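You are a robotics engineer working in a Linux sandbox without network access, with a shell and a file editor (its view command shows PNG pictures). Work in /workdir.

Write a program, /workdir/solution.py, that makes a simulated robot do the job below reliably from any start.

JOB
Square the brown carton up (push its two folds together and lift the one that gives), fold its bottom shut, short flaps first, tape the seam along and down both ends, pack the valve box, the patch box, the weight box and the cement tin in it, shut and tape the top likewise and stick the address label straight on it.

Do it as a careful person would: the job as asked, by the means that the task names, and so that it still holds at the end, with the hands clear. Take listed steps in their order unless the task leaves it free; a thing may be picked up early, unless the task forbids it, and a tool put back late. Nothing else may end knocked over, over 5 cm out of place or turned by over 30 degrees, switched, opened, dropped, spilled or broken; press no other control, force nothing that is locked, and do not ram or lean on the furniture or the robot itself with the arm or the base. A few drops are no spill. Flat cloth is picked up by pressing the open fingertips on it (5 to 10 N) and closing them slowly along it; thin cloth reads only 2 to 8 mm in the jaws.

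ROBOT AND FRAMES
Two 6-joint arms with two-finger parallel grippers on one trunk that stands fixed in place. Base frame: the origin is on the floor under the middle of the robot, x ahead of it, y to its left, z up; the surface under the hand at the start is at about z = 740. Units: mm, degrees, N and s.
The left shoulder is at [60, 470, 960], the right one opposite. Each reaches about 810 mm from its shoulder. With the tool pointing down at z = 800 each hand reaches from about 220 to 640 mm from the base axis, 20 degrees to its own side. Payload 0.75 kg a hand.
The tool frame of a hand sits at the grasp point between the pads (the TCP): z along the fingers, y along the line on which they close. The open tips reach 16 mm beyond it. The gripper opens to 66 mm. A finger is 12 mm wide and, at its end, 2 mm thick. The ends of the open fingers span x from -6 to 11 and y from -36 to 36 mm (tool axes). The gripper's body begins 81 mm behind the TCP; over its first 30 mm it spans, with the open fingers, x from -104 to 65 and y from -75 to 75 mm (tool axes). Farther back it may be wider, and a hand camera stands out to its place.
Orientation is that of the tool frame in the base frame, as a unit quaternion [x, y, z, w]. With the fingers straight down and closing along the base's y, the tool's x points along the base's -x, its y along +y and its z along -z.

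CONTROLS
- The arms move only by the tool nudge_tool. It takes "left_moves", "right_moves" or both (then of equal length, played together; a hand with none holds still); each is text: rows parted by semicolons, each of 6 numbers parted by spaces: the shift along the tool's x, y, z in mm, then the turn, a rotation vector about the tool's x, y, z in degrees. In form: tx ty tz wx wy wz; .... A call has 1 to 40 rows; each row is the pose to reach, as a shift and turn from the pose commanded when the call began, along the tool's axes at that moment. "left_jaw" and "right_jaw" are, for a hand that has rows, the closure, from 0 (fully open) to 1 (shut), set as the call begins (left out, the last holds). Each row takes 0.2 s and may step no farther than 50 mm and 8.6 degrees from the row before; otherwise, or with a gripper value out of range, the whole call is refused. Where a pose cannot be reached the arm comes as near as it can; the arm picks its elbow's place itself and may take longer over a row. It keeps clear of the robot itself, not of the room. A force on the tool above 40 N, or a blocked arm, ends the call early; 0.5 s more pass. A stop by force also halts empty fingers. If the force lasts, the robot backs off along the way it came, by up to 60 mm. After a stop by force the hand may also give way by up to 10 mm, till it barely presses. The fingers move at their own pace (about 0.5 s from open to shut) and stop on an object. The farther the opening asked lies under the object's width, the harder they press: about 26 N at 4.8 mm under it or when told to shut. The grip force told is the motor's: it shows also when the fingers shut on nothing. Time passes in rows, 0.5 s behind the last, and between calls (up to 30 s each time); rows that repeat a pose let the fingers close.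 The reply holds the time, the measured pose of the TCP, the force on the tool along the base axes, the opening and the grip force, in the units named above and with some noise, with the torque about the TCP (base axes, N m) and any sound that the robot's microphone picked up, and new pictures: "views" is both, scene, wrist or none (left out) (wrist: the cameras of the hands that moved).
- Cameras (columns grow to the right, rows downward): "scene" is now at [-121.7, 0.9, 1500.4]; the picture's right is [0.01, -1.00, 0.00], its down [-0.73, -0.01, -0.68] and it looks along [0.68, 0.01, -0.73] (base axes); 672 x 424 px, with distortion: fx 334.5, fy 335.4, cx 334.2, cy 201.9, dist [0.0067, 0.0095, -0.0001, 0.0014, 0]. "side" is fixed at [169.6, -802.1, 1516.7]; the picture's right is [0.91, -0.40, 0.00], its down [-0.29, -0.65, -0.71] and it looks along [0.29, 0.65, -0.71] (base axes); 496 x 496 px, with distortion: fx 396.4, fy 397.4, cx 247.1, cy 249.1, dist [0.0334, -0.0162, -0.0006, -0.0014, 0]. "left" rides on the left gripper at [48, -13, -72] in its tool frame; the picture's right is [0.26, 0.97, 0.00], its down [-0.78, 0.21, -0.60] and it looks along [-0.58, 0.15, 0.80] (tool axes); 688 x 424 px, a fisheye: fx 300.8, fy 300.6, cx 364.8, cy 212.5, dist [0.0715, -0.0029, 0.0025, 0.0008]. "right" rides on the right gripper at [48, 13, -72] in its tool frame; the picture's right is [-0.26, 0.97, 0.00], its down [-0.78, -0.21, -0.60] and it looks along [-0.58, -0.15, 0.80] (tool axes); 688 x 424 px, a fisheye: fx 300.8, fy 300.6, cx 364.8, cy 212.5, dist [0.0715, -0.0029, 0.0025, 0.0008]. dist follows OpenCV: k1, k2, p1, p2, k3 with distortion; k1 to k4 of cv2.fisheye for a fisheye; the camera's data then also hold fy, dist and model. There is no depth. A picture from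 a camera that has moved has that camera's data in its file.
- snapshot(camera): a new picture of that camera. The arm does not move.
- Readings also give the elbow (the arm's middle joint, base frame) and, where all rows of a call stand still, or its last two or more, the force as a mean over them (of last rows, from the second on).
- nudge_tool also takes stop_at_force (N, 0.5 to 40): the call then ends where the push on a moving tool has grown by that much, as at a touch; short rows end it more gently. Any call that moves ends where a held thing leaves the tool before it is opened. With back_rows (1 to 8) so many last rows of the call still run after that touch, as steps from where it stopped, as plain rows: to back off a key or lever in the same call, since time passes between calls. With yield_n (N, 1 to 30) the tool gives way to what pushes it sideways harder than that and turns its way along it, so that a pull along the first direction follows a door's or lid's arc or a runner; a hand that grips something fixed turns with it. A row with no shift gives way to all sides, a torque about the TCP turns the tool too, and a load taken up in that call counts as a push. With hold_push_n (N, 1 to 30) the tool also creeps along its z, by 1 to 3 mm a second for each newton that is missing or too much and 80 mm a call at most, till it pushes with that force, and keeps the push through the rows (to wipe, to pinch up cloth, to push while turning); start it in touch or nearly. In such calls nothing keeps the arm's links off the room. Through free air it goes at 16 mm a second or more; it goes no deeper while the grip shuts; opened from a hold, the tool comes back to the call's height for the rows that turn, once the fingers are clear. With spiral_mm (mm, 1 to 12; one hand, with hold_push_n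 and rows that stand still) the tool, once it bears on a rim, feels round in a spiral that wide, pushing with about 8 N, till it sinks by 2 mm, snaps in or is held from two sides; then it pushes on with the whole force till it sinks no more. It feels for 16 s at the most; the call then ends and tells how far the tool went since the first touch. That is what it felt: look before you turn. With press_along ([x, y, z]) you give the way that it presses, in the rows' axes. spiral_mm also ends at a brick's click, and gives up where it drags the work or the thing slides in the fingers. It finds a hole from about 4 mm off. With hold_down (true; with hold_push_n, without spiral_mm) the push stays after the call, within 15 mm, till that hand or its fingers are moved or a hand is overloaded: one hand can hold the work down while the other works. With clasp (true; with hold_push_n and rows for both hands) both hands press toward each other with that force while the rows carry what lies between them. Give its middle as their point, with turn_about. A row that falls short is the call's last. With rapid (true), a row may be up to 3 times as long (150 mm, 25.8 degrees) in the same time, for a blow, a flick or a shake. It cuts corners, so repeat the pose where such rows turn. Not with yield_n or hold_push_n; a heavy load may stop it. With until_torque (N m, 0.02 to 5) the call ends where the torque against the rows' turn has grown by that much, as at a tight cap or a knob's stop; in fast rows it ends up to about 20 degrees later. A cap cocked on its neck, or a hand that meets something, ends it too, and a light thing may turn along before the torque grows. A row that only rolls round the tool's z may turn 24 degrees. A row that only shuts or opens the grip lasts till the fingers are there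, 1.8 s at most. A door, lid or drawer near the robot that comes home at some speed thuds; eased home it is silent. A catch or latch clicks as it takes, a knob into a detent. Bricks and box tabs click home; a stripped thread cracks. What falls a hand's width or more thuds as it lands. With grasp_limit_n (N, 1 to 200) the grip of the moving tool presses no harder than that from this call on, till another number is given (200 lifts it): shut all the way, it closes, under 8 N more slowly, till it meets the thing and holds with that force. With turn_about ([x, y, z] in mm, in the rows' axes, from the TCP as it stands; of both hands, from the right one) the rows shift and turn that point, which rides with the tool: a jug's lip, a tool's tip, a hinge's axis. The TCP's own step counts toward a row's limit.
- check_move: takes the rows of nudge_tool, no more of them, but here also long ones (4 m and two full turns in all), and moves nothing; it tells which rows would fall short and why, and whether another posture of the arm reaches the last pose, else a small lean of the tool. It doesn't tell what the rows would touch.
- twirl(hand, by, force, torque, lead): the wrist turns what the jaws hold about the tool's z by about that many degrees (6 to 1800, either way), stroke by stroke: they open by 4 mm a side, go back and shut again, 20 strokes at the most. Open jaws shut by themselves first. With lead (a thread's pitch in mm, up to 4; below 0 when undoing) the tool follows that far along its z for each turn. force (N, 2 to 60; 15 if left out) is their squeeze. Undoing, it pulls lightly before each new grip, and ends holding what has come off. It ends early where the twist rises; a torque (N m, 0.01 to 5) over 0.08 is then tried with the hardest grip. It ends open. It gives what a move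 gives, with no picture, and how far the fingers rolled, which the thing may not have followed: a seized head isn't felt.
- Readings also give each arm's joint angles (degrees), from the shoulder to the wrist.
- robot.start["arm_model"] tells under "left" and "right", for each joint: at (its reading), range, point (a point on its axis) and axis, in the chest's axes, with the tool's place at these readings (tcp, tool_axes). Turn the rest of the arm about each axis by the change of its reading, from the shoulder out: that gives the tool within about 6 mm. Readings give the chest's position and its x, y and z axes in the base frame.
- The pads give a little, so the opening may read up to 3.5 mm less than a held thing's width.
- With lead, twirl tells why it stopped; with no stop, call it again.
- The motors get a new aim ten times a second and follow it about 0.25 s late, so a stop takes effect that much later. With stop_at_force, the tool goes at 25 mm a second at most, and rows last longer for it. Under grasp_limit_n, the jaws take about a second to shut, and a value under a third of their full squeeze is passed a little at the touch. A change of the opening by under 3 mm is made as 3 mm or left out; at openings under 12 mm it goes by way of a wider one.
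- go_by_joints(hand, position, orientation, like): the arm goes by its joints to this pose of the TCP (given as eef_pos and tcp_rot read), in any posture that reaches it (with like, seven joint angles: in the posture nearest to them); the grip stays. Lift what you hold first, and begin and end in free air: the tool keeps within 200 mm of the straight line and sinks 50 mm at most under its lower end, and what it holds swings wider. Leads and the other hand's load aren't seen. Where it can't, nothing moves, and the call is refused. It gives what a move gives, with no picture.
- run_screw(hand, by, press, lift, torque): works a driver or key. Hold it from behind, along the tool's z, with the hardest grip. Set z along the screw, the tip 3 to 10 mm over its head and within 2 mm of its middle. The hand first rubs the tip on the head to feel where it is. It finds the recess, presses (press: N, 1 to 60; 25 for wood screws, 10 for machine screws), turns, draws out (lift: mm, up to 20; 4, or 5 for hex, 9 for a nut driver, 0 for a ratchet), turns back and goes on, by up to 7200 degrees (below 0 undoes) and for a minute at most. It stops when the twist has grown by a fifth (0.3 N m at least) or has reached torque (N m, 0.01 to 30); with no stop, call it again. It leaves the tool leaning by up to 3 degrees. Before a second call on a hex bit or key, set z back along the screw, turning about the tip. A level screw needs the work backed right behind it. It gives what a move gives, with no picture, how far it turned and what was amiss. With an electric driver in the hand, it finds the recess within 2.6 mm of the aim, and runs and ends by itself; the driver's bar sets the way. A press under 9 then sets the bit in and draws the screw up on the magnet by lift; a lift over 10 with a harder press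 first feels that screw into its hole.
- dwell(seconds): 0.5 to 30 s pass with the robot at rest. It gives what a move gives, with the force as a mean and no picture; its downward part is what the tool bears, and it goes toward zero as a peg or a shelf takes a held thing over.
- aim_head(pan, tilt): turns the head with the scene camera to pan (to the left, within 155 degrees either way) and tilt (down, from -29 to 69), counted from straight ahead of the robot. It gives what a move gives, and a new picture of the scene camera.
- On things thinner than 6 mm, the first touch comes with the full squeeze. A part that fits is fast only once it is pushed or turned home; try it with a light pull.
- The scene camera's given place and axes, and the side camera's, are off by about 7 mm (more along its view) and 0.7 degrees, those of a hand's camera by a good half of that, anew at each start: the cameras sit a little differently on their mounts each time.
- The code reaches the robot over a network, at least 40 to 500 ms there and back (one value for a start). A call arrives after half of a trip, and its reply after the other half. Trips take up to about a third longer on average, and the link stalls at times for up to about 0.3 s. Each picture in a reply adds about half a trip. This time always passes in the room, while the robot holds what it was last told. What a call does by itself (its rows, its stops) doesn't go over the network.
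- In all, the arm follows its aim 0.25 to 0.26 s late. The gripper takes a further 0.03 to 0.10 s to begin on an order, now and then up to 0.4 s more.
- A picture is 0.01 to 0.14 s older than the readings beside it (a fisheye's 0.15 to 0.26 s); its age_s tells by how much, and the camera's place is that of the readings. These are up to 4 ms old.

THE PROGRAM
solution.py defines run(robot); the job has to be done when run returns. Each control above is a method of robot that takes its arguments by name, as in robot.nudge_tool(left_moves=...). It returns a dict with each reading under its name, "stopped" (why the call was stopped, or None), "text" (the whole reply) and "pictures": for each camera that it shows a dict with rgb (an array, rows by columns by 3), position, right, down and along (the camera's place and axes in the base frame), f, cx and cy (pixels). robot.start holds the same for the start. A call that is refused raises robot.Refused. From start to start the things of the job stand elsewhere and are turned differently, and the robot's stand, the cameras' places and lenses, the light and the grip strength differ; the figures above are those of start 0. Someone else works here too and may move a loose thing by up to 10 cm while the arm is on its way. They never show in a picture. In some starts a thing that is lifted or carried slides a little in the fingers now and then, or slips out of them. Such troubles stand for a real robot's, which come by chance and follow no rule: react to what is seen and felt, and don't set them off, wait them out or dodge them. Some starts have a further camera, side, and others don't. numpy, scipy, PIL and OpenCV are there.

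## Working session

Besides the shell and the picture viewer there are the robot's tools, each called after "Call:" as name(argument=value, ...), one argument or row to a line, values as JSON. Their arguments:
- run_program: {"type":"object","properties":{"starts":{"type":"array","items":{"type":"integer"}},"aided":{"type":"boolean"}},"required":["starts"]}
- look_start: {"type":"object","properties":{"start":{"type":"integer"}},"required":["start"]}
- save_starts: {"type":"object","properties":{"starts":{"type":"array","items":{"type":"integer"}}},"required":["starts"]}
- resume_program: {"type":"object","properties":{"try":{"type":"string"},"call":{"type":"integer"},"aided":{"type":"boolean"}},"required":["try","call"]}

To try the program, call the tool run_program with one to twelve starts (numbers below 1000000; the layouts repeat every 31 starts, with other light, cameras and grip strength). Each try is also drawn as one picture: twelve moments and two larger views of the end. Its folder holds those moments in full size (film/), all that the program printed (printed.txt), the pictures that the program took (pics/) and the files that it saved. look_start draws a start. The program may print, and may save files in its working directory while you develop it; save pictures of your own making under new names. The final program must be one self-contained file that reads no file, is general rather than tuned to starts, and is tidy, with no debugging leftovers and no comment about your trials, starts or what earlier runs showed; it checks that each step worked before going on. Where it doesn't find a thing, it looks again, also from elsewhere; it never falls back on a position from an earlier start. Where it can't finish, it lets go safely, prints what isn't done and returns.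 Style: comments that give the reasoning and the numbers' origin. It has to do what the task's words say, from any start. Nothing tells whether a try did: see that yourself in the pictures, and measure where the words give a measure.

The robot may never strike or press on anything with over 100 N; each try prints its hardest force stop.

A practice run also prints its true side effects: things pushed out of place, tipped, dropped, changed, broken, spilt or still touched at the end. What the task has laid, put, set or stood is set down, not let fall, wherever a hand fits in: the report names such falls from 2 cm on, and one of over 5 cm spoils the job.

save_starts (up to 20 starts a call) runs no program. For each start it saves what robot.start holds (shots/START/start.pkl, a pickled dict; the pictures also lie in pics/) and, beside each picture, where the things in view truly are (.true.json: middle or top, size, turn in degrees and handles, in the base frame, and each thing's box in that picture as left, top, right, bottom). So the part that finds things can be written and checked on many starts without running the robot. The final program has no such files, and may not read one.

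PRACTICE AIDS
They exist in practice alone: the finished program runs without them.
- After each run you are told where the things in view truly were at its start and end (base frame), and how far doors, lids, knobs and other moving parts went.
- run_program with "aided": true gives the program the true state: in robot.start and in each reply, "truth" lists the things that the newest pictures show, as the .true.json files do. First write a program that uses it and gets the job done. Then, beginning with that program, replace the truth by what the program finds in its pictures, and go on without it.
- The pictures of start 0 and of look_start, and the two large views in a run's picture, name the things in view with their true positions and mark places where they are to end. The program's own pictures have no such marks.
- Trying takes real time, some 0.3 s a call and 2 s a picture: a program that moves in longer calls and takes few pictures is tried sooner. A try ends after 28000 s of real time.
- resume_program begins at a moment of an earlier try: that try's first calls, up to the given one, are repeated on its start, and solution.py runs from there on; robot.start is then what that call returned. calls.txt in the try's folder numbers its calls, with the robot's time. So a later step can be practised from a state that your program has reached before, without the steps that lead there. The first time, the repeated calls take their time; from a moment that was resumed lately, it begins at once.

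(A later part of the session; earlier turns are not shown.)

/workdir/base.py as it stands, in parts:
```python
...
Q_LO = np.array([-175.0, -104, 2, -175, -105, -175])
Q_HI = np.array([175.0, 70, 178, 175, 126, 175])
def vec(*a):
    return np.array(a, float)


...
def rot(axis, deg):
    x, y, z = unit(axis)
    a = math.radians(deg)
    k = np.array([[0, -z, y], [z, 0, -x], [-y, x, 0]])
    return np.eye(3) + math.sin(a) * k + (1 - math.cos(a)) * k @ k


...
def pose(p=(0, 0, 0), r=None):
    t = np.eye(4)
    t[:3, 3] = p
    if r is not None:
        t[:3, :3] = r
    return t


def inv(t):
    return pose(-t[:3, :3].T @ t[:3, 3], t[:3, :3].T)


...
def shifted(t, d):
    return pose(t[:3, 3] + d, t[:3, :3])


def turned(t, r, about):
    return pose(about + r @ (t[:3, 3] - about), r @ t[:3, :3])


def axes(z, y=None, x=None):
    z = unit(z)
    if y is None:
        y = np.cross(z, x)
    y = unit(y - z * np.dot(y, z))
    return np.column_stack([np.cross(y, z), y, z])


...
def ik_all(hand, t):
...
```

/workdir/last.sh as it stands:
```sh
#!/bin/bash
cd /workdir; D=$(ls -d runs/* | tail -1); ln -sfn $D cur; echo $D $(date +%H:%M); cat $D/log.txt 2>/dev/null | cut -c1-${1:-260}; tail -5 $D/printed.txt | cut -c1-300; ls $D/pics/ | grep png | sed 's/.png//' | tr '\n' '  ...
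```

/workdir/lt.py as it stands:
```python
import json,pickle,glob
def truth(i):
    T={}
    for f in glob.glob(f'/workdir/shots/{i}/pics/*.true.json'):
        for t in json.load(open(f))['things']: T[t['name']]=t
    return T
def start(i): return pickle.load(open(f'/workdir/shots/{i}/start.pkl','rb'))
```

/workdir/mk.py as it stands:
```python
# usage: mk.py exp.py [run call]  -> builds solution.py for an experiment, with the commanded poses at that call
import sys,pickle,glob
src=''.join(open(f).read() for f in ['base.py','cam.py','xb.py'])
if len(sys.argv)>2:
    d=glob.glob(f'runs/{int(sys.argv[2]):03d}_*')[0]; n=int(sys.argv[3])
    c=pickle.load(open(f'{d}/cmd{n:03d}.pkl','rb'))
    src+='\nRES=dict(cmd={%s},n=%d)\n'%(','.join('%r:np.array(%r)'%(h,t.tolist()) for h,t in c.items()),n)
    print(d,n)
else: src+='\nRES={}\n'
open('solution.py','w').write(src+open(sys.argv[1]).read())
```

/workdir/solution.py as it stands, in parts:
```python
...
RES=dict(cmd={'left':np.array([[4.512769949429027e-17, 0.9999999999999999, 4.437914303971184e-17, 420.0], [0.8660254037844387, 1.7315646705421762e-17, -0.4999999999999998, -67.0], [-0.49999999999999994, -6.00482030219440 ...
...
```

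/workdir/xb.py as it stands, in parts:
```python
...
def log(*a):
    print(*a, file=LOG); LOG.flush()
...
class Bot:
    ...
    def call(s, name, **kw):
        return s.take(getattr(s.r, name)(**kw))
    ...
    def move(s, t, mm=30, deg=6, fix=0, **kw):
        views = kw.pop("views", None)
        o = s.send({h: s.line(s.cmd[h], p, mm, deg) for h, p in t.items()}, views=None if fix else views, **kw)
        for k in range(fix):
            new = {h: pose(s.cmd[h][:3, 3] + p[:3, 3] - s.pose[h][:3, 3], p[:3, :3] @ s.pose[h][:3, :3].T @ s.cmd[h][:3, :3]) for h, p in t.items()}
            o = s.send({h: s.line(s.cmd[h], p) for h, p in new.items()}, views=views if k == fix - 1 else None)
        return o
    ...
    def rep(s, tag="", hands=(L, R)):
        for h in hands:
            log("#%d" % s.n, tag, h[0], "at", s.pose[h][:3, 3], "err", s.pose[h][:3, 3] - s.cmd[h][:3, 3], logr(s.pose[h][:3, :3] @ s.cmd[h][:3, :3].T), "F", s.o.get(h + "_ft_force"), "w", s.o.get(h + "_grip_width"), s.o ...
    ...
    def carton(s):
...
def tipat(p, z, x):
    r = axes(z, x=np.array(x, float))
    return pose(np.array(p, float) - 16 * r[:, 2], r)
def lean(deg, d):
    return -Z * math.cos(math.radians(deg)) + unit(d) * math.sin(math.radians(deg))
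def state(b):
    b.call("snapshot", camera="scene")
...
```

View /workdir/v/a.png

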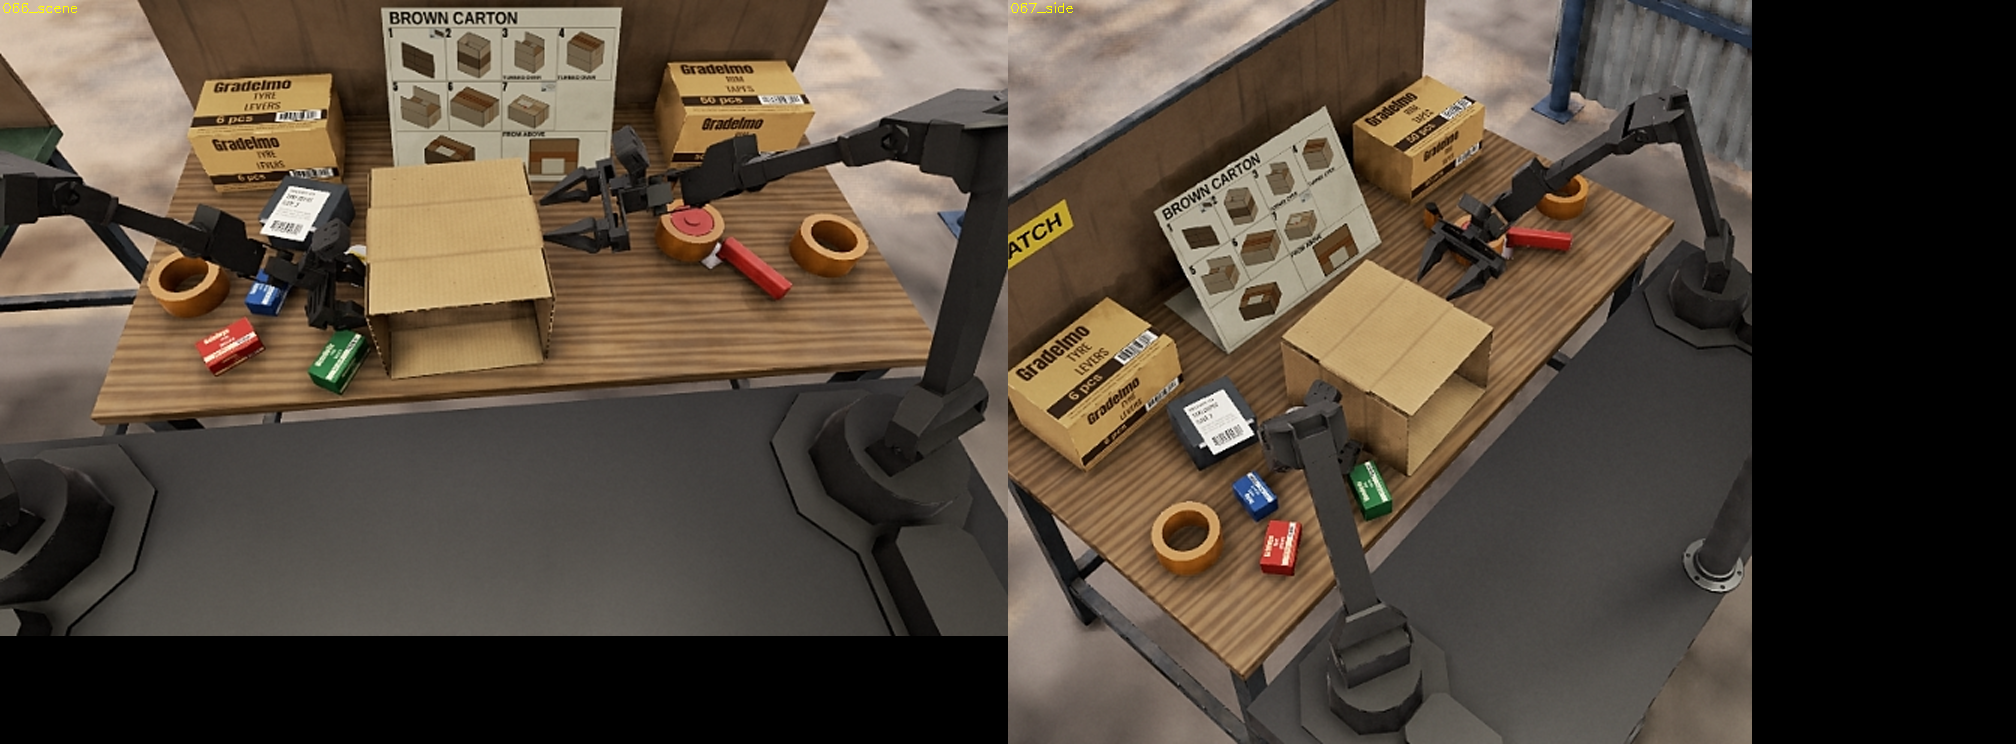

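```bash
cd /workdir && cat > exp6.py <<'E'
def run(robot):
    b = Bot(robot, **RES)
    def hands(th, rl=90, rr=155, yl=128):
        s, c = math.sin(math.radians(th)), math.cos(math.radians(th))
        return {L: tipat((412, yl, 742 + rl * s), lean(72, -Y), Y), R: tipat((415, yl - 240 - (rr - rl) * c, 742 + rr * s), lean(65, Y), -Y)}
    t = hands(90)
    b.move({L: shifted(b.cmd[L], 40 * Z)}, mm=10)
    b.move({L: t[L]}, mm=10, deg=3); state(b); b.rep("L up"); b.carton()
    for th in (90, 100, 110, 120, 130):
        b.move(hands(th), mm=5, fix=1); state(b); b.rep("th %d" % th); b.carton()
    b.call("snapshot", camera="side")
    for th in (110, 90):
        b.move(hands(th), mm=5); state(b); b.carton()
    b.move({L: shifted(b.cmd[L], 50 * Y + 20 * Z), R: shifted(b.cmd[R], -50 * Y)}, mm=6); state(b); b.carton()
    b.call("dwell", seconds=10); state(b); b.carton()
E
python3 mk.py exp6.py 11 51
```

```text
runs/011_start8 51
```

Call:
resume_program(
  try="011_start8",
  call=51,
  aided=true,
)

```text
start 8: the program ran to its end; ended at 98 s after 27 calls; force stops 0; side effects: depot carton right is still touched; picture: runs/019_start8/film.png
truly, at the start (base frame, mm): brown carton middle [393.0, -13.0, 742.0], turned -90.0 degrees; valve box middle [305.0, 192.0, 761.0], turned -29.0 degrees; brown carton inside top [349.0, -13.0, 828.0], turned -90.0 degrees; patch box middle [346.0, 364.0, 756.0], turned -57.0 degrees; weight box middle [446.0, 322.0, 757.0], turned -13.0 degrees; cement tin middle [467.0, 173.0, 766.0], turned -117.0 degrees; address label middle [568.0, 277.0, 815.0], turned -107.0 degrees; brown carton left wall middle [394.0, 22.0, 749.0], turned to 2.0 degrees (shut 90.0, open 0.0); brown carton left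 bottom flap middle [304.0, 23.0, 749.0], turned to 0.0 degrees (shut 90.0, open 0.0); brown carton front bottom flap middle [300.0, -12.0, 742.0], turned to 0.0 degrees (shut 90.0, open 0.0); brown carton left top flap middle [484.0, 21.0, 749.0], turned to 0.0 degrees (shut 90.0, open 0.0); brown carton front top flap middle [487.0, -14.0, 742.0], turned to 0.0 degrees (shut 90.0, open 0.0); brown carton back wall middle [392.0, -183.0, 752.0], turned to 178.0 degrees (shut 90.0, open 0.0); brown carton back bottom flap middle [298.0, -182.0, 752.0], turned to 0.0 degrees (shut 90.0, open 0.0); spare tape roll middle [470.0, 450.0, 764.0], turned -90.0 degrees; brown carton back top flap middle [486.0, -184.0, 752.0], turned to 0.0 degrees (shut 90.0, open 0.0)
truly, at the end (base frame, mm): brown carton middle [431.0, -49.0, 742.0], turned -85.0 degrees; valve box middle [299.0, 193.0, 761.0], turned -28.0 degrees; patch box middle [346.0, 364.0, 756.0], turned -57.0 degrees; weight box middle [446.0, 322.0, 757.0], turned -13.0 degrees; cement tin middle [482.0, 173.0, 766.0], turned -120.0 degrees; address label middle [568.0, 277.0, 815.0], turned -107.0 degrees; brown carton right wall middle [442.0, -163.0, 829.0], turned to 94.6 degrees (shut 90.0, open 0.0); brown carton right bottom flap middle [352.0, -172.0, 828.0], turned to -0.0 degrees (shut 90.0, open 0.0); brown carton left wall middle [419.0, 79.0, 828.0], turned to 94.6 degrees (shut 90.0, open 0.0); brown carton right top flap middle [531.0, -155.0, 828.0], turned to -0.0 degrees (shut 90.0, open 0.0); brown carton left top flap middle [509.0, 88.0, 828.0], turned to 0.0 degrees (shut 90.0, open 0.0); brown carton back wall middle [430.0, -35.0, 915.0], turned to 85.4 degrees (shut 90.0, open 0.0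); brown carton left bottom flap middle [330.0, 71.0, 828.0], turned to 0.0 degrees (shut 90.0, open 0.0); brown carton back bottom flap middle [336.0, -44.0, 915.0], turned to 0.0 degrees (shut 90.0, open 0.0); brown carton back top flap middle [523.0, -27.0, 915.0], turned to 0.0 degrees (shut 90.0, open 0.0); label feeder middle [593.0, 269.0, 777.0], turned -107.0 degrees
truly, parts that move: brown carton left wall turns from 90 (shut) to 0 (open) degrees: 2 at the start, 2 to 130.8 on the way, 94.6 at the end; brown carton left bottom flap turns from 90 (shut) to 0 (open) degrees: 0 at the start, 0 to 0 on the way, 0 at the end; brown carton front bottom flap turns from 90 (shut) to 0 (open) degrees: 0 at the start, 0 to 0 on the way, 0 at the end; brown carton left top flap turns from 90 (shut) to 0 (open) degrees: 0 at the start, 0 to 0 on the way, 0 at the end; brown carton front top flap turns from 90 (shut) to 0 (open) degrees: 0 at the start, 0 to 0 on the way, 0 at the end; brown carton back wall turns from 90 (shut) to 0 (open) degrees: 178 at the start, 49.2 to 178 on the way, 85.4 at the end; brown carton back bottom flap turns from 90 (shut) to 0 (open) degrees: 0 at the start, 0 to 0 on the way, 0 at the end; brown carton back top flap turns from 90 (shut) to 0 (open) degrees: 0 at the start, 0 to 0 on the way, 0 at the end
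```

```bash
cd /workdir && ./last.sh 200
```

```text
runs/019_start8 18:28
#54 L up l at [411.2 145.  836.8] err [-0.8  1.8 -0.1] [ 0.8 -0.3 -0.2] F [-10.4, 5.7, 5.9] w 66.0 0.0
#54 L up r at [ 404.6 -125.5  909.8] err [-0.4 -0.5  6.3] [ 0.9 -0.3  0.2] F [-6.8, -5.4, 3.4] w 66.0 0.0
    #54 carton C[425, -1, 742] y-91 t0 Kbf=0 Ktf=0 Kw=87[425, 7, 915] fbf=0 lbf=0 ltf=0 lw=92[426, 125, 829] rbf=0 rtf=0 rw=92[424, -119, 829]
#57 th 90 l at [412.5 144.4 835.9] err [ 1.3  3.2 -0.4] [ 0.7 -0.4 -0. ] F [-11.2, 6.0, 6.3] w 66.0 0.0
#57 th 90 r at [ 415.5 -128.5  899.7] err [-1.  -3.2 -5.1] [ 0.4  1.  -0.4] F [-4.2, -6.9, -3.1] w 66.0 0.1
    #57 carton C[430, 0, 742] y-88 t0 Kbf=0 Ktf=0 Kw=87[430, 9, 916] fbf=0 lbf=0 ltf=0 lw=92[427, 126, 828] rbf=0 rtf=0 rw=92[434, -117, 830]
#60 th 100 l at [414.3 144.6 834.8] err [ 3.8  4.1 -2.4] [ 0.7 -0.3 -0.1] F [1.6, 2.5, 0.1] w 66.0 0.0
#60 th 100 r at [ 413.7 -114.6  902.5] err [ 0.  -2.9  5.7] [ 0.9  0.1 -0.1] F [-8.4, -9.1, 5.2] w 66.0 0.1
    #60 carton C[434, -15, 742] y-87 t0 Kbf=0 Ktf=0 Kw=77[432, 22, 911] fbf=0 lbf=0 ltf=0 lw=102[426, 125, 826] rbf=0 rtf=0 rw=102[439, -118, 827]
#63 th 110 l at [412.2 144.9 830.6] err [2.3 3.1 1.2] [ 0.7 -0.8 -0. ] F [-7.7, 5.7, 4.9] w 66.0 0.0
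#63 th 110 r at [ 414.9 -104.4  894.9] err [ 0.1 -3.6  7.3] [ 0.9 -0.  -0.1] F [-9.2, -9.7, 5.4] w 66.0 0.1
    #63 carton C[434, -26, 742] y-87 t0 Kbf=0 Ktf=0 Kw=69[430, 34, 905] fbf=0 lbf=0 ltf=0 lw=110[425, 125, 823] rbf=0 rtf=0 rw=110[440, -118, 824]
#66 th 120 l at [413.4 144.8 824.1] err [ 1.4  4.1 -1.1] [ 1.  -0.2 -0.1] F [-10.4, 6.9, 5.8] w 66.0 0.0
#66 th 120 r at [414.3 -92.9 884.5] err [ 0.6 -1.5  6.9] [ 0.9  0.2 -0.5] F [-8.0, -8.5, 5.2] w 66.0 0.0
    #66 carton C[432, -35, 745] y-85 t1 Kbf=0 Ktf=0 Kw=59[426, 47, 897] fbf=0 lbf=0 ltf=0 lw=120[419, 127, 823] rbf=0 rtf=0 rw=120[439, -115, 819]
#69 th 130 l at [412.4 144.7 815.7] err [ 0.6  3.5 -0.4] [ 0.9 -0.4 -0. ] F [-10.9, 7.0, 5.6] w 66.0 0.1
#69 th 130 r at [415.1 -83.9 868.6] err [ 0.4 -0.2  8.5] [ 1.  -0.  -0.3] F [-9.3, -7.5, 6.2] w 66.0 0.1
    #69 carton C[435, -49, 744] y-84 t1 Kbf=0 Ktf=0 Kw=49[424, 59, 879] lbf=0 ltf=0 lw=130[417, 126, 814] rbf=0 rtf=0 rw=130[442, -115, 810]
    #72 carton C[431, -49, 742] y-85 t0 Kbf=0 Ktf=0 Kw=60[423, 36, 893] lbf=0 ltf=0 lw=120[416, 115, 816] rbf=0 rtf=0 rw=120[438, -127, 818]
    #74 carton C[431, -49, 742] y-85 t0 Kbf=0 Ktf=0 Kw=68[425, 14, 903] lbf=0 ltf=0 lw=111[417, 104, 822] rbf=0 rtf=0 rw=111[439, -138, 823]
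    #76 carton C[431, -49, 742] y-85 t0 Kbf=0 Ktf=0 Kw=85[430, -35, 915] lbf=0 ltf=0 lw=94[419, 80, 828] rbf=0 rtf=0 rw=94[442, -163, 829]
    #78 carton C[431, -49, 742] y-85 t0 Kbf=0 Ktf=0 Kw=85[430, -35, 915] lbf=0 ltf=0 lw=94[419, 79, 828] rbf=0 rtf=0 rw=94[442, -163, 829]
067_scene 070_scene 073_scene 076_scene 079_scene 082_scene 085_scene 086_side 088_scene 090_scene 092_scene 095_scene 
```

```bash
cd /workdir && cat >> xb.py <<'E'

def truth_carton(T):
    """Frame of the carton (x long: right->left wall, y: front->back wall, z: bottom->top) and wall angle from the truth."""
    th = None
    for n, s in (("left", 1), ("right", 1), ("back", -1)):
        t = T.get("brown carton %s wall" % n)
        if t: th = t["now"] if s > 0 else 180 - t["now"]
    if th is None: th = 90
    c, s = math.cos(math.radians(th)), math.sin(math.radians(th))
    v = vec(-c, s, 0); n = vec(s, c, 0)
    mid = {"front": -85 * v - 1.75 * Y, "back": 85 * v + 1.75 * Y, "left": 120 * X + 1.75 * n, "right": -120 * X - 1.75 * n}
    a, b = [], []
    for k, m in mid.items():
        t = T.get("brown carton" if k == "front" else "brown carton %s wall" % k)
        if t: a.append(m); b.append(t["centre"])
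        for e, sg in (("top", 1), ("bottom", -1)):
            t = T.get("brown carton %s %s flap" % (k, e))
            if t: a.append(m + sg * Z * (51 if k in ("front", "back") else 47)); b.append(t["pivot"])
    a, b = np.array(a), np.array(b, float)
    r = Rotation.align_vectors(b - b.mean(0), a - a.mean(0))[0].as_matrix()
    return pose(b.mean(0) - r @ a.mean(0), r), th
def kt(b, tag=""):
    state(b); K, th = truth_carton(b.T)
    fl = " ".join("%s%s=%d" % (k[0] if k != "back" else "k", e[0], b.T["brown carton %s %s flap" % (k, e)]["now"]) for e in ("bottom", "top") for k in ("left", "right", "front", "back") if "brown carton %s %s flap" % (k, e) in b.T)
    log("    #%d %s K" % (b.n, tag), K[:3, 3], "l", K[:3, 0] * 10, "h", K[:3, 2] * 10, "th %.0f" % th, fl)
    return K
def clasp_poses(K, jaw, up, tilt, half, off=(0, 0, 0)):
    """Hands on the end walls; jaw: direction (carton frame) of the line of the two tips; up: side toward which the wrists are raised (and where the mount is)."""
    out = {}
    for h, s in ((L, 1), (R, -1)):
        s = s * (1 if K[1, 0] > 0 else -1)
        z = -s * X * math.cos(math.radians(abs(tilt))) - np.sign(tilt or 1) * np.array(up) * math.sin(math.radians(abs(tilt)))
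        out[h] = K @ tipat(s * half * X + np.array(off, float), z, -np.array(up, float))
    return out
E
cat > exp6.py <<'E'
def run(robot):
    b = Bot(robot, **RES)
    b.move({R: shifted(b.cmd[R], -40 * Y)}, mm=8)
    K = kt(b)
    b.move(clasp_poses(K, Z, Y, 25, 145), mm=15, fix=1); b.rep("pre"); K = kt(b)
    err = {h: b.cmd[h] @ inv(t) for h, t in clasp_poses(K, Z, Y, 25, 145).items()}
    b.move(clasp_poses(K, Z, Y, 25, 124), mm=4); b.rep("touch"); kt(b)
    b.move(clasp_poses(K, Z, Y, 25, 110), mm=3); b.rep("clasp"); kt(b)
    K1 = shifted(K, vec(-20, 0, 120))
    b.move(clasp_poses(K1, Z, Y, 25, 110), mm=10); b.rep("lift"); kt(b)
    K1 = pose((400, -60, 945), np.column_stack([Y, Z, X]))
    b.move(clasp_poses(K1, Z, Y, 0, 110), mm=10, deg=3); b.rep("level"); kt(b)
    for a in (30, 60, 90):
        K2 = turned(K1, rot(Y, a), K1[:3, 3])
        b.move(clasp_poses(K2, Z, Y, 0, 110), mm=10, deg=4); b.rep("roll"); kt(b)
    b.call("snapshot", camera="side")
    for z in (895, 885, 878):
        K3 = pose((400, -60, z), K2[:3, :3])
        b.move(clasp_poses(K3, Z, Y, 0, 110), mm=8); b.rep("down"); kt(b)
    b.move(clasp_poses(K3, Z, Y, 0, 160), mm=5); b.rep("open"); kt(b)
    b.call("snapshot", camera="side")
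E
python3 mk.py exp6.py 19 78
```

```text
runs/019_start8 78
```

Call:
resume_program(
  try="019_start8",
  call=78,
  aided=true,
)

```text
start 8: the program ran to its end; ended at 129 s after 29 calls; force stops 0; side effects: none; picture: runs/020_start8/film.png
truly, at the start (base frame, mm): brown carton middle [393.0, -13.0, 742.0], turned -90.0 degrees; valve box middle [305.0, 192.0, 761.0], turned -29.0 degrees; brown carton inside top [349.0, -13.0, 828.0], turned -90.0 degrees; patch box middle [346.0, 364.0, 756.0], turned -57.0 degrees; weight box middle [446.0, 322.0, 757.0], turned -13.0 degrees; cement tin middle [467.0, 173.0, 766.0], turned -117.0 degrees; address label middle [568.0, 277.0, 815.0], turned -107.0 degrees; brown carton left wall middle [394.0, 22.0, 749.0], turned to 2.0 degrees (shut 90.0, open 0.0); brown carton left bottom flap middle [304.0, 23.0, 749.0], turned to 0.0 degrees (shut 90.0, open 0.0); brown carton front bottom flap middle [300.0, -12.0, 742.0], turned to 0.0 degrees (shut 90.0, open 0.0); brown carton left top flap middle [484.0, 21.0, 749.0], turned to 0.0 degrees (shut 90.0, open 0.0); brown carton front top flap middle [487.0, -14.0, 742.0], turned to 0.0 degrees (shut 90.0, open 0.0); brown carton back wall middle [392.0, -183.0, 752.0], turned to 178.0 degrees (shut 90.0, open 0.0); brown carton back bottom flap middle [298.0, -182.0, 752.0], turned to 0.0 degrees (shut 90.0, open 0.0); spare tape roll middle [470.0, 450.0, 764.0], turned -90.0 degrees; brown carton back top flap middle [486.0, -184.0, 752.0], turned to 0.0 degrees (shut 90.0, open 0.0)
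truly, at the end (base frame, mm): brown carton middle [427.0, 49.0, 742.0], turned -88.0 degrees; valve box middle [298.0, 204.0, 761.0], turned -22.0 degrees; brown carton inside top [383.0, 48.0, 828.0], turned -88.0 degrees; patch box middle [346.0, 364.0, 756.0], turned -57.0 degrees; weight box middle [446.0, 322.0, 757.0], turned -13.0 degrees; cement tin middle [485.0, 195.0, 766.0], turned -121.0 degrees; address label middle [568.0, 277.0, 815.0], turned -107.0 degrees; brown carton left wall middle [426.0, 102.0, 796.0], turned to 36.6 degrees (shut 90.0, open 0.0); brown carton left bottom flap middle [336.0, 100.0, 796.0], turned to 0.1 degrees (shut 90.0, open 0.0); brown carton left top flap middle [516.0, 105.0, 796.0], turned to -0.0 degrees (shut 90.0, open 0.0); brown carton right wall middle [433.0, -140.0, 793.0], turned to 36.6 degrees (shut 90.0, open 0.0); brown carton front bottom flap middle [334.0, 47.0, 742.0], turned to 0.0 degrees (shut 90.0, open 0.0); brown carton right bottom flap middle [343.0, -142.0, 793.0], turned to -0.0 degrees (shut 90.0, open 0.0); brown carton back wall middle [431.0, -87.0, 847.0], turned to 143.4 degrees (shut 90.0, open 0.0); brown carton right top flap middle [522.0, -138.0, 793.0], turned to -0.0 degrees (shut 90.0, open 0.0); brown carton back bottom flap middle [337.0, -90.0, 847.0], turned to 0.2 degrees (shut 90.0, open 0.0)
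truly, parts that move: brown carton left wall turns from 90 (shut) to 0 (open) degrees: 2 at the start, 2 to 130.8 on the way, 36.6 at the end; brown carton left bottom flap turns from 90 (shut) to 0 (open) degrees: 0 at the start, 0 to 0.1 on the way, 0.1 at the end; brown carton front bottom flap turns from 90 (shut) to 0 (open) degrees: 0 at the start, 0 to 0 on the way, 0 at the end; brown carton left top flap turns from 90 (shut) to 0 (open) degrees: 0 at the start, 0 to 0 on the way, -0 at the end; brown carton front top flap turns from 90 (shut) to 0 (open) degrees: 0 at the start, 0 to 0 on the way, 0 at the end; brown carton back wall turns from 90 (shut) to 0 (open) degrees: 178 at the start, 49.2 to 178 on the way, 143.4 at the end; brown carton back bottom flap turns from 90 (shut) to 0 (open) degrees: 0 at the start, 0 to 0.2 on the way, 0.2 at the end; brown carton back top flap turns from 90 (shut) to 0 (open) degrees: 0 at the start, 0 to 0.2 on the way, 0.2 at the end
```

```bash
cd /workdir && ./last.sh 200
```

```text
runs/020_start8 18:31
    #80  K [432.3 -62.1 827.5] l [-0.9 10.   0. ] h [10.   0.9 -0. ] th 81 lb=0 rb=0 kb=0 lt=0 rt=0 kt=0
#82 pre l at [418.6  97.2 834.5] err [1.1 2.2 0.8] [ 0.4 -0.3  0.1] F [-7.4, 5.5, 5.7] w 66.0 0.1
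#82 pre r at [ 448.1 -220.7  834.1] err [-2.1  4.3  5.2] [ 1.   0.1 -0.3] F [-11.2, -1.8, 4.2] w 66.0 0.0
    #83  K [433.2 -72.4 825.5] l [-0.9 10.  -0. ] h [10.   0.9  0. ] th 74 lb=0 rb=0 kb=0 lt=0 rt=0 kt=0
#84 touch l at [420.8  69.5 832.8] err [0.4 4.  0.5] [ 0.2 -0.6 -0. ] F [-11.2, 9.3, 5.8] w 66.0 0.0
#84 touch r at [ 445.2 -208.3  834.2] err [-0.7  2.   1.9] [ 0.8 -0.1  0.1] F [4.8, -0.7, -0.1] w 66.0 0.0
    #85  K [435.5 -68.7 825.5] l [-1.1  9.9 -0. ] h [ 9.9  1.1 -0. ] th 74 lb=0 rb=0 kb=0 lt=0 rt=0 ft=0 kt=0
#86 clasp l at [424.6  56.9 832.9] err [2.9 5.3 0.6] [ 0.3 -0.4  0.1] F [-10.9, 11.2, 6.7] w 66.0 0.2
#86 clasp r at [ 443.2 -197.7  835.1] err [-1.4 -1.3  2.8] [ 1.  -0.   0.1] F [-10.0, -5.5, 4.1] w 66.0 0.1
    #87  K [435.2 -76.6 844.2] l [-0.9  9.8 -2. ] h [10.  1. -0.] th 54 lb=0 rb=0 fb=0 lt=0 rt=0 ft=0 kt=0
#88 lift l at [404.2  53.2 936.8] err [  2.5   1.6 -15.5] [ 1.2  1.  -0.1] F [6.2, -3.6, -6.9] w 66.0 0.1
#88 lift r at [ 426.4 -196.   945.6] err [ 1.8  0.4 -6.7] [ 0.8  1.  -0.2] F [11.5, 2.6, -4.9] w 66.0 0.1
    #89  K [423.6 -56.9 820.3] l [-0.5 10.  -0. ] h [10.   0.5  0. ] th 64 lb=0 rb=0 fb=0 kb=0 lt=0 rt=0 kt=0
#90 level l at [399.9  64.7 948.4] err [-0.1 -1.3  3.4] [ 0.8 -0.8 -0. ] F [0.4, -1.1, 4.5] w 66.0 0.1
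#90 level r at [ 401.5 -186.3  952.2] err [ 1.5 -0.3  7.2] [ 0.6 -0.6 -0.2] F [2.4, 0.4, 4.3] w 66.0 0.1
    #91  K [423.6 -56.9 820.3] l [-0.5 10.  -0. ] h [10.   0.5  0. ] th 64 lb=0 rb=0 fb=0 kb=0 lt=0 rt=0 kt=0
#92 roll l at [399.8  65.1 945.9] err [-0.2 -0.9  0.9] [ 0.6 -0.7 -0.1] F [-5.3, 1.4, 3.5] w 66.0 0.1
#92 roll r at [ 400.3 -185.   950.7] err [0.3 1.  5.7] [ 0.9 -0.9 -0.1] F [3.1, 1.7, 2.3] w 66.0 0.1
    #93  K [423.6 -56.9 820.3] l [-0.5 10.  -0. ] h [10.   0.5  0. ] th 64 lb=0 rb=0 fb=0 kb=0 lt=0 rt=0 kt=0
#94 roll l at [400.6  65.9 946. ] err [ 0.6 -0.1  1. ] [ 0.5 -0.8 -0.1] F [-2.2, 0.0, 4.0] w 66.0 0.0
#94 roll r at [ 399.8 -185.   950.3] err [-0.2  1.   5.3] [ 1.  -0.7  0.1] F [-2.7, -0.9, 2.7] w 66.0 0.2
    #95  K [423.6 -56.9 820.3] l [-0.5 10.  -0. ] h [10.   0.5  0. ] th 64 lb=0 rb=0 fb=0 kb=0 lt=0 rt=0 kt=0
#96 roll l at [400.9  66.  946. ] err [0.9 0.  1. ] [ 0.4 -0.8 -0. ] F [1.3, 0.1, 2.2] w 66.0 0.0
#96 roll r at [ 399.7 -185.   950.1] err [-0.3  1.   5.1] [ 0.9 -0.6  0. ] F [-1.4, 0.5, 3.5] w 66.0 0.0
    #97  K [423.6 -56.9 820.3] l [-0.5 10.  -0. ] h [10.   0.5  0. ] th 64 lb=0 rb=0 fb=0 kb=0 lt=0 rt=0 kt=0
#99 down l at [399.   67.1 894.5] err [-1.   1.1 -0.5] [ 0.8  0.  -0. ] F [-9.9, 5.7, 6.9] w 66.0 0.2
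#99 down r at [ 399.2 -185.7  900.3] err [-0.8  0.3  5.3] [ 0.9  0.5 -0.2] F [-7.5, -4.1, 7.9] w 65.7 0.0
    #100  K [426.8 -29.5 799.6] l [-0.3 10.   0. ] h [10.   0.3  0. ] th 41 lb=0 rb=0 kb=0 lt=0 rt=0 kt=0
#101 down l at [399.1  66.9 884.7] err [-0.9  0.9 -0.3] [ 0.8  0.1 -0.1] F [-9.2, 5.4, 7.6] w 66.0 0.2
#101 down r at [ 400.3 -185.2  891. ] err [0.3 0.8 6. ] [ 0.9  0.4 -0.2] F [-8.4, -3.9, 6.8] w 65.7 0.2
    #102  K [428.3 -24.4 795.1] l [-0.3 10.   0. ] h [10.   0.3 -0. ] th 37 lb=0 rb=0 kb=0 lt=0 rt=0 kt=0
#103 down l at [398.8  66.9 878. ] err [-1.2  0.9  0. ] [ 0.8  0.  -0.2] F [-10.2, 6.7, 7.3] w 66.0 0.1
#103 down r at [ 400.6 -185.   884.2] err [0.6 1.  6.2] [ 0.9  0.5 -0.2] F [-8.1, -3.2, 8.5] w 65.7 0.1
    #104  K [429.4 -21.1 791.8] l [-0.3 10.   0.1] h [10.   0.3 -0. ] th 34 lb=0 rb=0 fb=0 kb=0 lt=0 rt=0
#105 open l at [401.6 115.2 866.6] err [  1.6  -0.8 -11.4] [1.  1.1 0.1] F [10.1, -6.0, -9.5] w 66.0 0.1
#105 open r at [ 401.6 -232.1  881.8] err [1.6 3.9 3.8] [1.  0.3 0. ] F [4.2, 1.2, -1.1] w 66.0 0.1
    #106  K [429.4 -18.9 794.5] l [-0.3 10.   0. ] h [10.   0.3 -0. ] th 37 lb=0 rb=0 fb=0 kb=0 lt=0 rt=0
099_scene 101_scene 104_scene 106_scene 108_scene 110_scene 112_scene 114_scene 116_scene 118_scene 119_side 121_scene 123_scene 125_scene 127_scene 128_side 
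```

```bash
cd /workdir && cat >> xb.py <<'E'
def clasp2(K, mount, half, off=(0, 0, 0), tw=0, th=0):
    """Tips spread along the carton's y. mount: +-1, side (carton z) of the camera mount. tw: wrists raised toward +y, th: toward +z."""
    out = {}
    for h, s in ((L, 1), (R, -1)):
        s = s * (1 if K[1, 0] > 0 else -1)
        z = -s * X - math.tan(math.radians(tw)) * Y - math.tan(math.radians(th)) * Z
        out[h] = K @ tipat(s * half * X + np.array(off, float), z, -mount * Z)
    return out
E
cat > exp6.py <<'E'
def run(robot):
    b = Bot(robot, **RES)
    b.move({R: shifted(b.cmd[R], -40 * Y)}, mm=8)
    K = kt(b)
    o = (0, 30, 0)
    b.move(clasp2(K, -1, 160, o, 12), mm=15, fix=1); b.rep("pre"); K = kt(b)
    b.move(clasp2(K, -1, 135, o, 12), mm=4); b.rep("touch"); kt(b)
    b.move(clasp2(K, -1, 116, o, 12), mm=3); b.rep("clasp"); kt(b)
    K1 = shifted(K, vec(-20, 0, 110))
    b.move(clasp2(K1, -1, 116, o, 12), mm=10); b.rep("lift"); kt(b)
    K1 = pose((400, -60, 935), np.column_stack([Y, Z, X]))
    b.move(clasp2(K1, -1, 110, o), mm=10, deg=3); b.rep("level"); kt(b)
    for a in (45, 90):
        K2 = turned(K1, rot(Y, a), K1[:3, 3])
        b.move(clasp2(K2, -1, 110, o), mm=10, deg=4); b.rep("roll"); kt(b)
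    b.call("snapshot", camera="side")
    for z in (890, 878):
        K3 = pose((400, -60, z), K2[:3, :3])
        b.move(clasp2(K3, -1, 110, o), mm=8); b.rep("down"); kt(b)
    b.move(clasp2(K3, -1, 160, o), mm=5); b.rep("open"); kt(b)
    b.call("snapshot", camera="side")
E
python3 mk.py exp6.py 19 78
```

```text
runs/019_start8 78
```

Call:
resume_program(
  try="019_start8",
  call=78,
  aided=true,
)

```text
start 8: the program ran to its end; ended at 131 s after 26 calls; force stops 1, the hardest at 48 N; side effects: none; picture: runs/021_start8/film.png
truly, at the start (base frame, mm): brown carton middle [393.0, -13.0, 742.0], turned -90.0 degrees; valve box middle [305.0, 192.0, 761.0], turned -29.0 degrees; brown carton inside top [349.0, -13.0, 828.0], turned -90.0 degrees; patch box middle [346.0, 364.0, 756.0], turned -57.0 degrees; weight box middle [446.0, 322.0, 757.0], turned -13.0 degrees; cement tin middle [467.0, 173.0, 766.0], turned -117.0 degrees; address label middle [568.0, 277.0, 815.0], turned -107.0 degrees; brown carton left wall middle [394.0, 22.0, 749.0], turned to 2.0 degrees (shut 90.0, open 0.0); brown carton left bottom flap middle [304.0, 23.0, 749.0], turned to 0.0 degrees (shut 90.0, open 0.0); brown carton front bottom flap middle [300.0, -12.0, 742.0], turned to 0.0 degrees (shut 90.0, open 0.0); brown carton left top flap middle [484.0, 21.0, 749.0], turned to 0.0 degrees (shut 90.0, open 0.0); brown carton front top flap middle [487.0, -14.0, 742.0], turned to 0.0 degrees (shut 90.0, open 0.0); brown carton back wall middle [392.0, -183.0, 752.0], turned to 178.0 degrees (shut 90.0, open 0.0); brown carton back bottom flap middle [298.0, -182.0, 752.0], turned to 0.0 degrees (shut 90.0, open 0.0); spare tape roll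 middle [470.0, 450.0, 764.0], turned -90.0 degrees; brown carton back top flap middle [486.0, -184.0, 752.0], turned to 0.0 degrees (shut 90.0, open 0.0)
truly, at the end (base frame, mm): brown carton middle [397.0, 10.0, 742.0], turned -94.0 degrees; valve box middle [299.0, 193.0, 761.0], turned -28.0 degrees; patch box middle [346.0, 364.0, 756.0], turned -57.0 degrees; weight box middle [446.0, 322.0, 757.0], turned -13.0 degrees; cement tin middle [482.0, 173.0, 766.0], turned -120.0 degrees; address label middle [569.0, 277.0, 815.0], turned -107.0 degrees; brown carton left wall middle [402.0, 77.0, 811.0], turned to 50.7 degrees (shut 90.0, open 0.0); brown carton left bottom flap middle [312.0, 83.0, 811.0], turned to 0.0 degrees (shut 90.0, open 0.0); brown carton right wall middle [385.0, -165.0, 808.0], turned to 50.7 degrees (shut 90.0, open 0.0); brown carton right top flap middle [475.0, -171.0, 808.0], turned to 0.1 degrees (shut 90.0, open 0.0); brown carton back wall middle [390.0, -98.0, 877.0], turned to 129.3 degrees (shut 90.0, open 0.0); brown carton back top flap middle [484.0, -104.0, 877.0], turned to 0.0 degrees (shut 90.0, open 0.0); brown carton left top flap middle [492.0, 71.0, 811.0], turned to 0.0 degrees (shut 90.0, open 0.0); brown carton right bottom flap middle [295.0, -159.0, 808.0], turned to -0.0 degrees (shut 90.0, open 0.0); brown carton front bottom flap middle [304.0, 16.0, 742.0], turned to 0.0 degrees (shut 90.0, open 0.0); brown carton back bottom flap middle [296.0, -91.0, 877.0], turned to 0.0 degrees (shut 90.0, open 0.0)
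truly, parts that move: brown carton left wall turns from 90 (shut) to 0 (open) degrees: 2 at the start, 2 to 94.6 on the way, 50.7 at the end; brown carton left bottom flap turns from 90 (shut) to 0 (open) degrees: 0 at the start, 0 to 0 on the way, 0 at the end; brown carton front bottom flap turns from 90 (shut) to 0 (open) degrees: 0 at the start, 0 to 0 on the way, 0 at the end; brown carton left top flap turns from 90 (shut) to 0 (open) degrees: 0 at the start, 0 to 0 on the way, 0 at the end; brown carton front top flap turns from 90 (shut) to 0 (open) degrees: 0 at the start, 0 to 0 on the way, 0 at the end; brown carton back wall turns from 90 (shut) to 0 (open) degrees: 178 at the start, 85.4 to 178 on the way, 129.3 at the end; brown carton back bottom flap turns from 90 (shut) to 0 (open) degrees: 0 at the start, 0 to 0 on the way, 0 at the end; brown carton back top flap turns from 90 (shut) to 0 (open) degrees: 0 at the start, 0 to 0 on the way, 0 at the end
```

```bash
cd /workdir && ./last.sh 160
```

```text
runs/021_start8 18:34
    #80  K [432.3 -62.  827.5] l [-0.9 10.   0. ] h [10.   0.9  0. ] th 81 lb=0 rb=0 kb=0 lt=0 rt=0 kt=0
  #81 ['left hand out of reach, approached as far as the arm can: row 5 (row 5: joint 6 at its end (1 is at the shoulder); short by 3.0 mm and 3.0 degrees)']
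  #82 ['left hand out of reach, approached as far as the arm can: row 1 (row 1: joint 6 at its end (1 is at the shoulder); short by 5.0 mm and 7.0 degrees)', 'r
#82 pre l at [413.3 169.7 850.5] err [ -6.4 114.2 -20. ] [  2.6 124.7  27.5] F [-3.8, 2.3, -5.8] w 66.0 0.1
#82 pre r at [ 421.2 -222.   892.9] err [-54.5  31.7  65.9] [-18.5 113.5 -42.6] F [-9.7, -1.4, 4.9] w 66.0 0.2
    #83  K [433.2 -72.  825.5] l [-0.9 10.  -0. ] h [10.   0.9 -0. ] th 74 lb=0 rb=0 kb=0 lt=0 rt=0 kt=0
#84 touch l at [400.4 184.9 864.1] err [-18.9 106.9   5.3] [  2.9 124.   27.2] F [-4.6, -0.5, -5.8] w 66.0 0.2
#84 touch r at [ 468.3 -196.6  881.6] err [21.3 25.4 22.7] [-17.9 113.2 -42.5] F [-12.4, -3.8, 3.4] w 66.0 0.1
    #85  K [434.  -52.4 828.5] l [-1.1  9.9  0. ] h [ 9.9  1.1 -0. ] th 87 lb=0 rb=0 kb=0 lt=0 rt=0 ft=0 kt=0
#86 clasp l at [404.2 169.3 869. ] err [-16.9 110.2  10.2] [  2.5 122.8  26.3] F [-10.4, 4.5, 5.0] w 66.0 0.0
#86 clasp r at [ 469.4 -181.8  872.3] err [24.1 21.3 13.4] [-18.3 113.5 -42.5] F [-10.7, -3.9, 3.9] w 66.0 0.2
    #87  K [433.1 -44.8 828.8] l [-1.1  9.9 -0. ] h [ 9.9  1.1 -0. ] th 92 lb=0 rb=0 kb=0 lt=0 rt=0 ft=0 kt=0
  #88 ['stops so far: 1, the hardest at 48 N', 'stopped in row 9 (left hand): the force on the tool passed its limit at 48 N (the readings are from after the st
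STOP stopped in row 9 (left hand): the force on the tool passed its limit at 48 N (the readings are from after the stop); the commanded pose is now the measured
#88 lift l at [452.8 182.  852.9] err [0. 0. 0.] [0. 0. 0.] F [4.0, 2.2, 4.0] w 66.0 0.1
#88 lift r at [ 525.1 -196.5  848.1] err [0. 0. 0.] [0. 0. 0.] F [14.7, 1.4, -5.6] w 66.0 0.0
    #89  K [435.2 -58.1 828. ] l [-1.1  9.9 -0. ] h [9.9 1.1 0. ] th 82 lb=0 rb=0 lt=0 rt=0 ft=0 kt=0
  #90 ['right hand out of reach, approached as far as the arm can: row 24 (row 24: joint 6 at its end (1 is at the shoulder); short by 6.0 mm and 4.0 degrees)',
  #91 ['left hand out of reach, approached as far as the arm can: row 1 (row 1: joint 6 at its end (1 is at the shoulder); short by 3.0 mm and 3.0 degrees)', 's
#91 level l at [425.1 119.2 903.3] err [ 25.1  53.2 -61.7] [ 8.2 59.2  7.7] F [9.3, -2.4, -8.0] w 66.0 0.0
#91 level r at [ 458.7 -190.3  913.4] err [ 58.7  -4.3 -51.6] [-10.1  54.6 -13. ] F [3.8, 0.6, -7.2] w 66.0 0.1
    #92  K [411.6 -48.  828. ] l [ 0.2 10.  -0. ] h [10.  -0.2 -0. ] th 83 lb=0 rb=0 kb=0 lt=0 rt=0 ft=0 kt=0
  #93 ['stops so far: 1, the hardest at 48 N']
#93 roll l at [427.2 122.5 894.4] err [  6.   56.5 -61.8] [ 7.9 57.4  7.4] F [-9.5, 2.3, 4.9] w 66.0 0.1
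#93 roll r at [ 462.9 -193.4  906.7] err [ 41.7  -7.4 -49.5] [ -9.5  52.7 -12.4] F [-11.6, -1.2, 4.2] w 66.0 0.1
    #94  K [411.5 -49.3 827.8] l [ 0.2 10.   0. ] h [10.  -0.2 -0. ] th 81 lb=0 rb=0 kb=0 lt=0 rt=0 ft=0 kt=0
  #95 ['stops so far: 1, the hardest at 48 N']
#95 roll l at [419.3 124.3 878.2] err [-10.7  58.3 -56.8] [ 7.7 56.9  7.5] F [2.1, -1.4, 4.0] w 66.0 0.0
#95 roll r at [ 453.8 -196.1  889.6] err [ 23.8 -10.1 -45.4] [ -9.2  52.3 -12.2] F [-0.4, 0.9, 3.9] w 66.0 0.0
    #96  K [411.1 -59.5 825.5] l [ 0.2 10.  -0. ] h [10.  -0.2  0. ] th 74 lb=0 rb=0 kb=0 lt=0 rt=0 ft=0 kt=0
  #98 ['stops so far: 1, the hardest at 48 N']
#98 down l at [381.7 127.2 854.8] err [-48.3  61.2 -35.2] [ 7.8 57.2  7.5] F [4.6, -1.2, 4.5] w 66.0 0.1
#98 down r at [ 421.9 -199.9  865.2] err [ -8.1 -13.9 -24.8] [ -8.9  52.6 -12.7] F [3.5, -0.5, 5.6] w 66.0 0.0
    #99  K [396.6 -41.6 817. ] l [ 0.5 10.  -0. ] h [10.  -0.5  0. ] th 59 lb=0 rb=0 fb=0 kb=0 lt=0 rt=0 kt=0
  #100 ['stops so far: 1, the hardest at 48 N']
#100 down l at [371.  127.7 848.8] err [-59.   61.7 -29.2] [ 7.7 57.2  7.5] F [6.1, -0.8, 3.6] w 66.0 0.1
#100 down r at [ 411.2 -199.6  857.5] err [-18.8 -13.6 -20.5] [ -9.   52.6 -12.8] F [2.7, -0.2, 5.7] w 66.0 0.0
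    #101  K [393.9 -39.9 812.6] l [ 0.7 10.   0. ] h [10.  -0.7  0. ] th 54 lb=0 rb=0 fb=0 kb=0 lt=0 rt=0 kt=0
  #102 ['stops so far: 1, the hardest at 48 N']
#102 open l at [364.5 174.9 845. ] err [-65.5  58.9 -33. ] [ 8.4 58.9  7.6] F [8.5, -5.0, -11.1] w 66.0 0.1
#102 open r at [ 400.9 -246.2  855.6] err [-29.1 -10.2 -22.4] [ -9.6  54.  -12.5] F [8.8, 2.4, -10.0] w 66.0 0.0
    #103  K [393.6 -44.  809.5] l [ 0.7 10.   0. ] h [10.  -0.7  0. ] th 51 lb=0 rb=0 fb=0 kb=0 lt=0 rt=0 kt=0
100_scene 102_scene 105_scene 107_scene 109_scene 111_scene 115_scene 117_scene 119_scene 120_side 122_scene 124_scene 126_scene 127_side 
```

```bash
cd /workdir && cat > /tmp/a.py <<'E'
exec(open('/workdir/dev.py').read())
print(start(0)['arm_model']['left'])
Q_LO[[3,5]]=-180;Q_HI[[3,5]]=180
for h,s in ((L,1),(R,-1)):
  for yc in (-60,-200):
    print(h,yc)
    for name,m in (('up',Z),('+x',X),('down',-Z),('-x',-X)):
        t=pose((400,yc+s*138,900),axes(-s*Y,x=-m))
        print('   mount',name,[q.round() for q in ik_all(h,t)])
E
python3 /tmp/a.py | cut -c1-1500
```

```text
{'at': [56.09, 36.53, 0.0, 54.81, -0.03, 89.44, 56.03], 'range': [[-175.0, 175.0], [-104.0, 70.0], [0.0, 0.0], [2.0, 178.0], [-175.0, 175.0], [-105.0, 126.0], [-175.0, 175.0]], 'point': [[60.0, 470.0, -48.0], [60.0, 470.0, 0.0], [60.0, 470.0, 0.0], [186.3, 282.1, 205.6], [297.8, 116.1, 200.9], [353.6, 33.2, 198.6], [352.9, 34.4, 93.8]], 'axis': [[0.0, 0.0, -1.0], [0.83, 0.5578, 0.0], [0.0, 0.0, 0.0], [0.83, 0.5578, 0.0], [-0.5577, 0.8297, 0.0235], [0.83, 0.5578, 0.0005], [0.0072, -0.0117, 0.9999]], 'slides': [False, False, False, False, False, False, False], 'tcp': [352.2, 35.5, -1.1], 'tool_axes': [[-1.0, 0.0003, 0.0064], [0.0004, 0.9999, 0.0117], [-0.0064, 0.0117, -0.9999]]}
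left -60
   mount up [array([  29.,   39.,  110.,  116.,   75., -152.]), array([ 29.,  39., 110., -64., -75.,  28.])]
   mount +x [array([ 29.,  39., 110., 116.,  75., -62.]), array([ 29.,  39., 110., -64., -75., 118.])]
   mount down [array([ 29.,  39., 110., 116.,  75.,  28.]), array([  29.,   39.,  110.,  -64.,  -75., -152.])]
   mount -x [array([ 29.,  39., 110., 116.,  75., 118.]), array([ 29.,  39., 110., -64., -75., -62.])]
left -200
   mount up [array([  44.,   49.,   87.,  125.,   61., -145.]), array([ 44.,  49.,  87., -55., -61.,  35.])]
   mount +x [array([ 44.,  49.,  87., 125.,  61., -55.]), array([ 44.,  49.,  87., -55., -61., 125.])]
   mount down [array([ 44.,  49.,  87., 125.,  61.,  35.]), array([  44.,   49.,   87.,  -55.,  -61., -145.])]
   mount -x [array([ 44.,  49.,  87., 125.,  61., 125.]), array([ 44.,  49.,  87., -55., -61., -55.])]
right -60
   mount up [array([  12.,   35.,  120.,  101.,   85., -155.]), array([ 12.,  35., 120., -79., -85.,  25.])]
   mount +x [array([ 12.,  35., 120., 101.,  85., -65.]), array([ 12.,  35., 120., -79., -85., 115.])]
   mount down [array([ 12.,  35., 120., 101.,  85.,  25.]), array([  12.,   35.,  120.,  -79.,  -85., -155.])]
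   mount -x [array([ 12.,  35., 120., 101.,  85., 115.]), array([ 12.,  35., 120., -79., -85., -65.])]
right -200
   mount up [array([ -11.,   35.,  120.,   80.,   95., -156.]), array([ -11.,   35.,  120., -100.,  -95.,   24.])]
   mount +x [array([-11.,  35., 120.,  80.,  95., -66.]), array([ -11.,   35.,  120., -100.,  -95.,  114.])]
   mount down [array([-11.,  35., 120.,  80.,  95.,  24.]), array([ -11.,   35.,  120., -100.,  -95., -156.])]
   mount -x [array([-11.,  35., 120.,  80.,  95., 114.]), array([ -11.,   35.,  120., -100.,  -95.,  -66.])]
```

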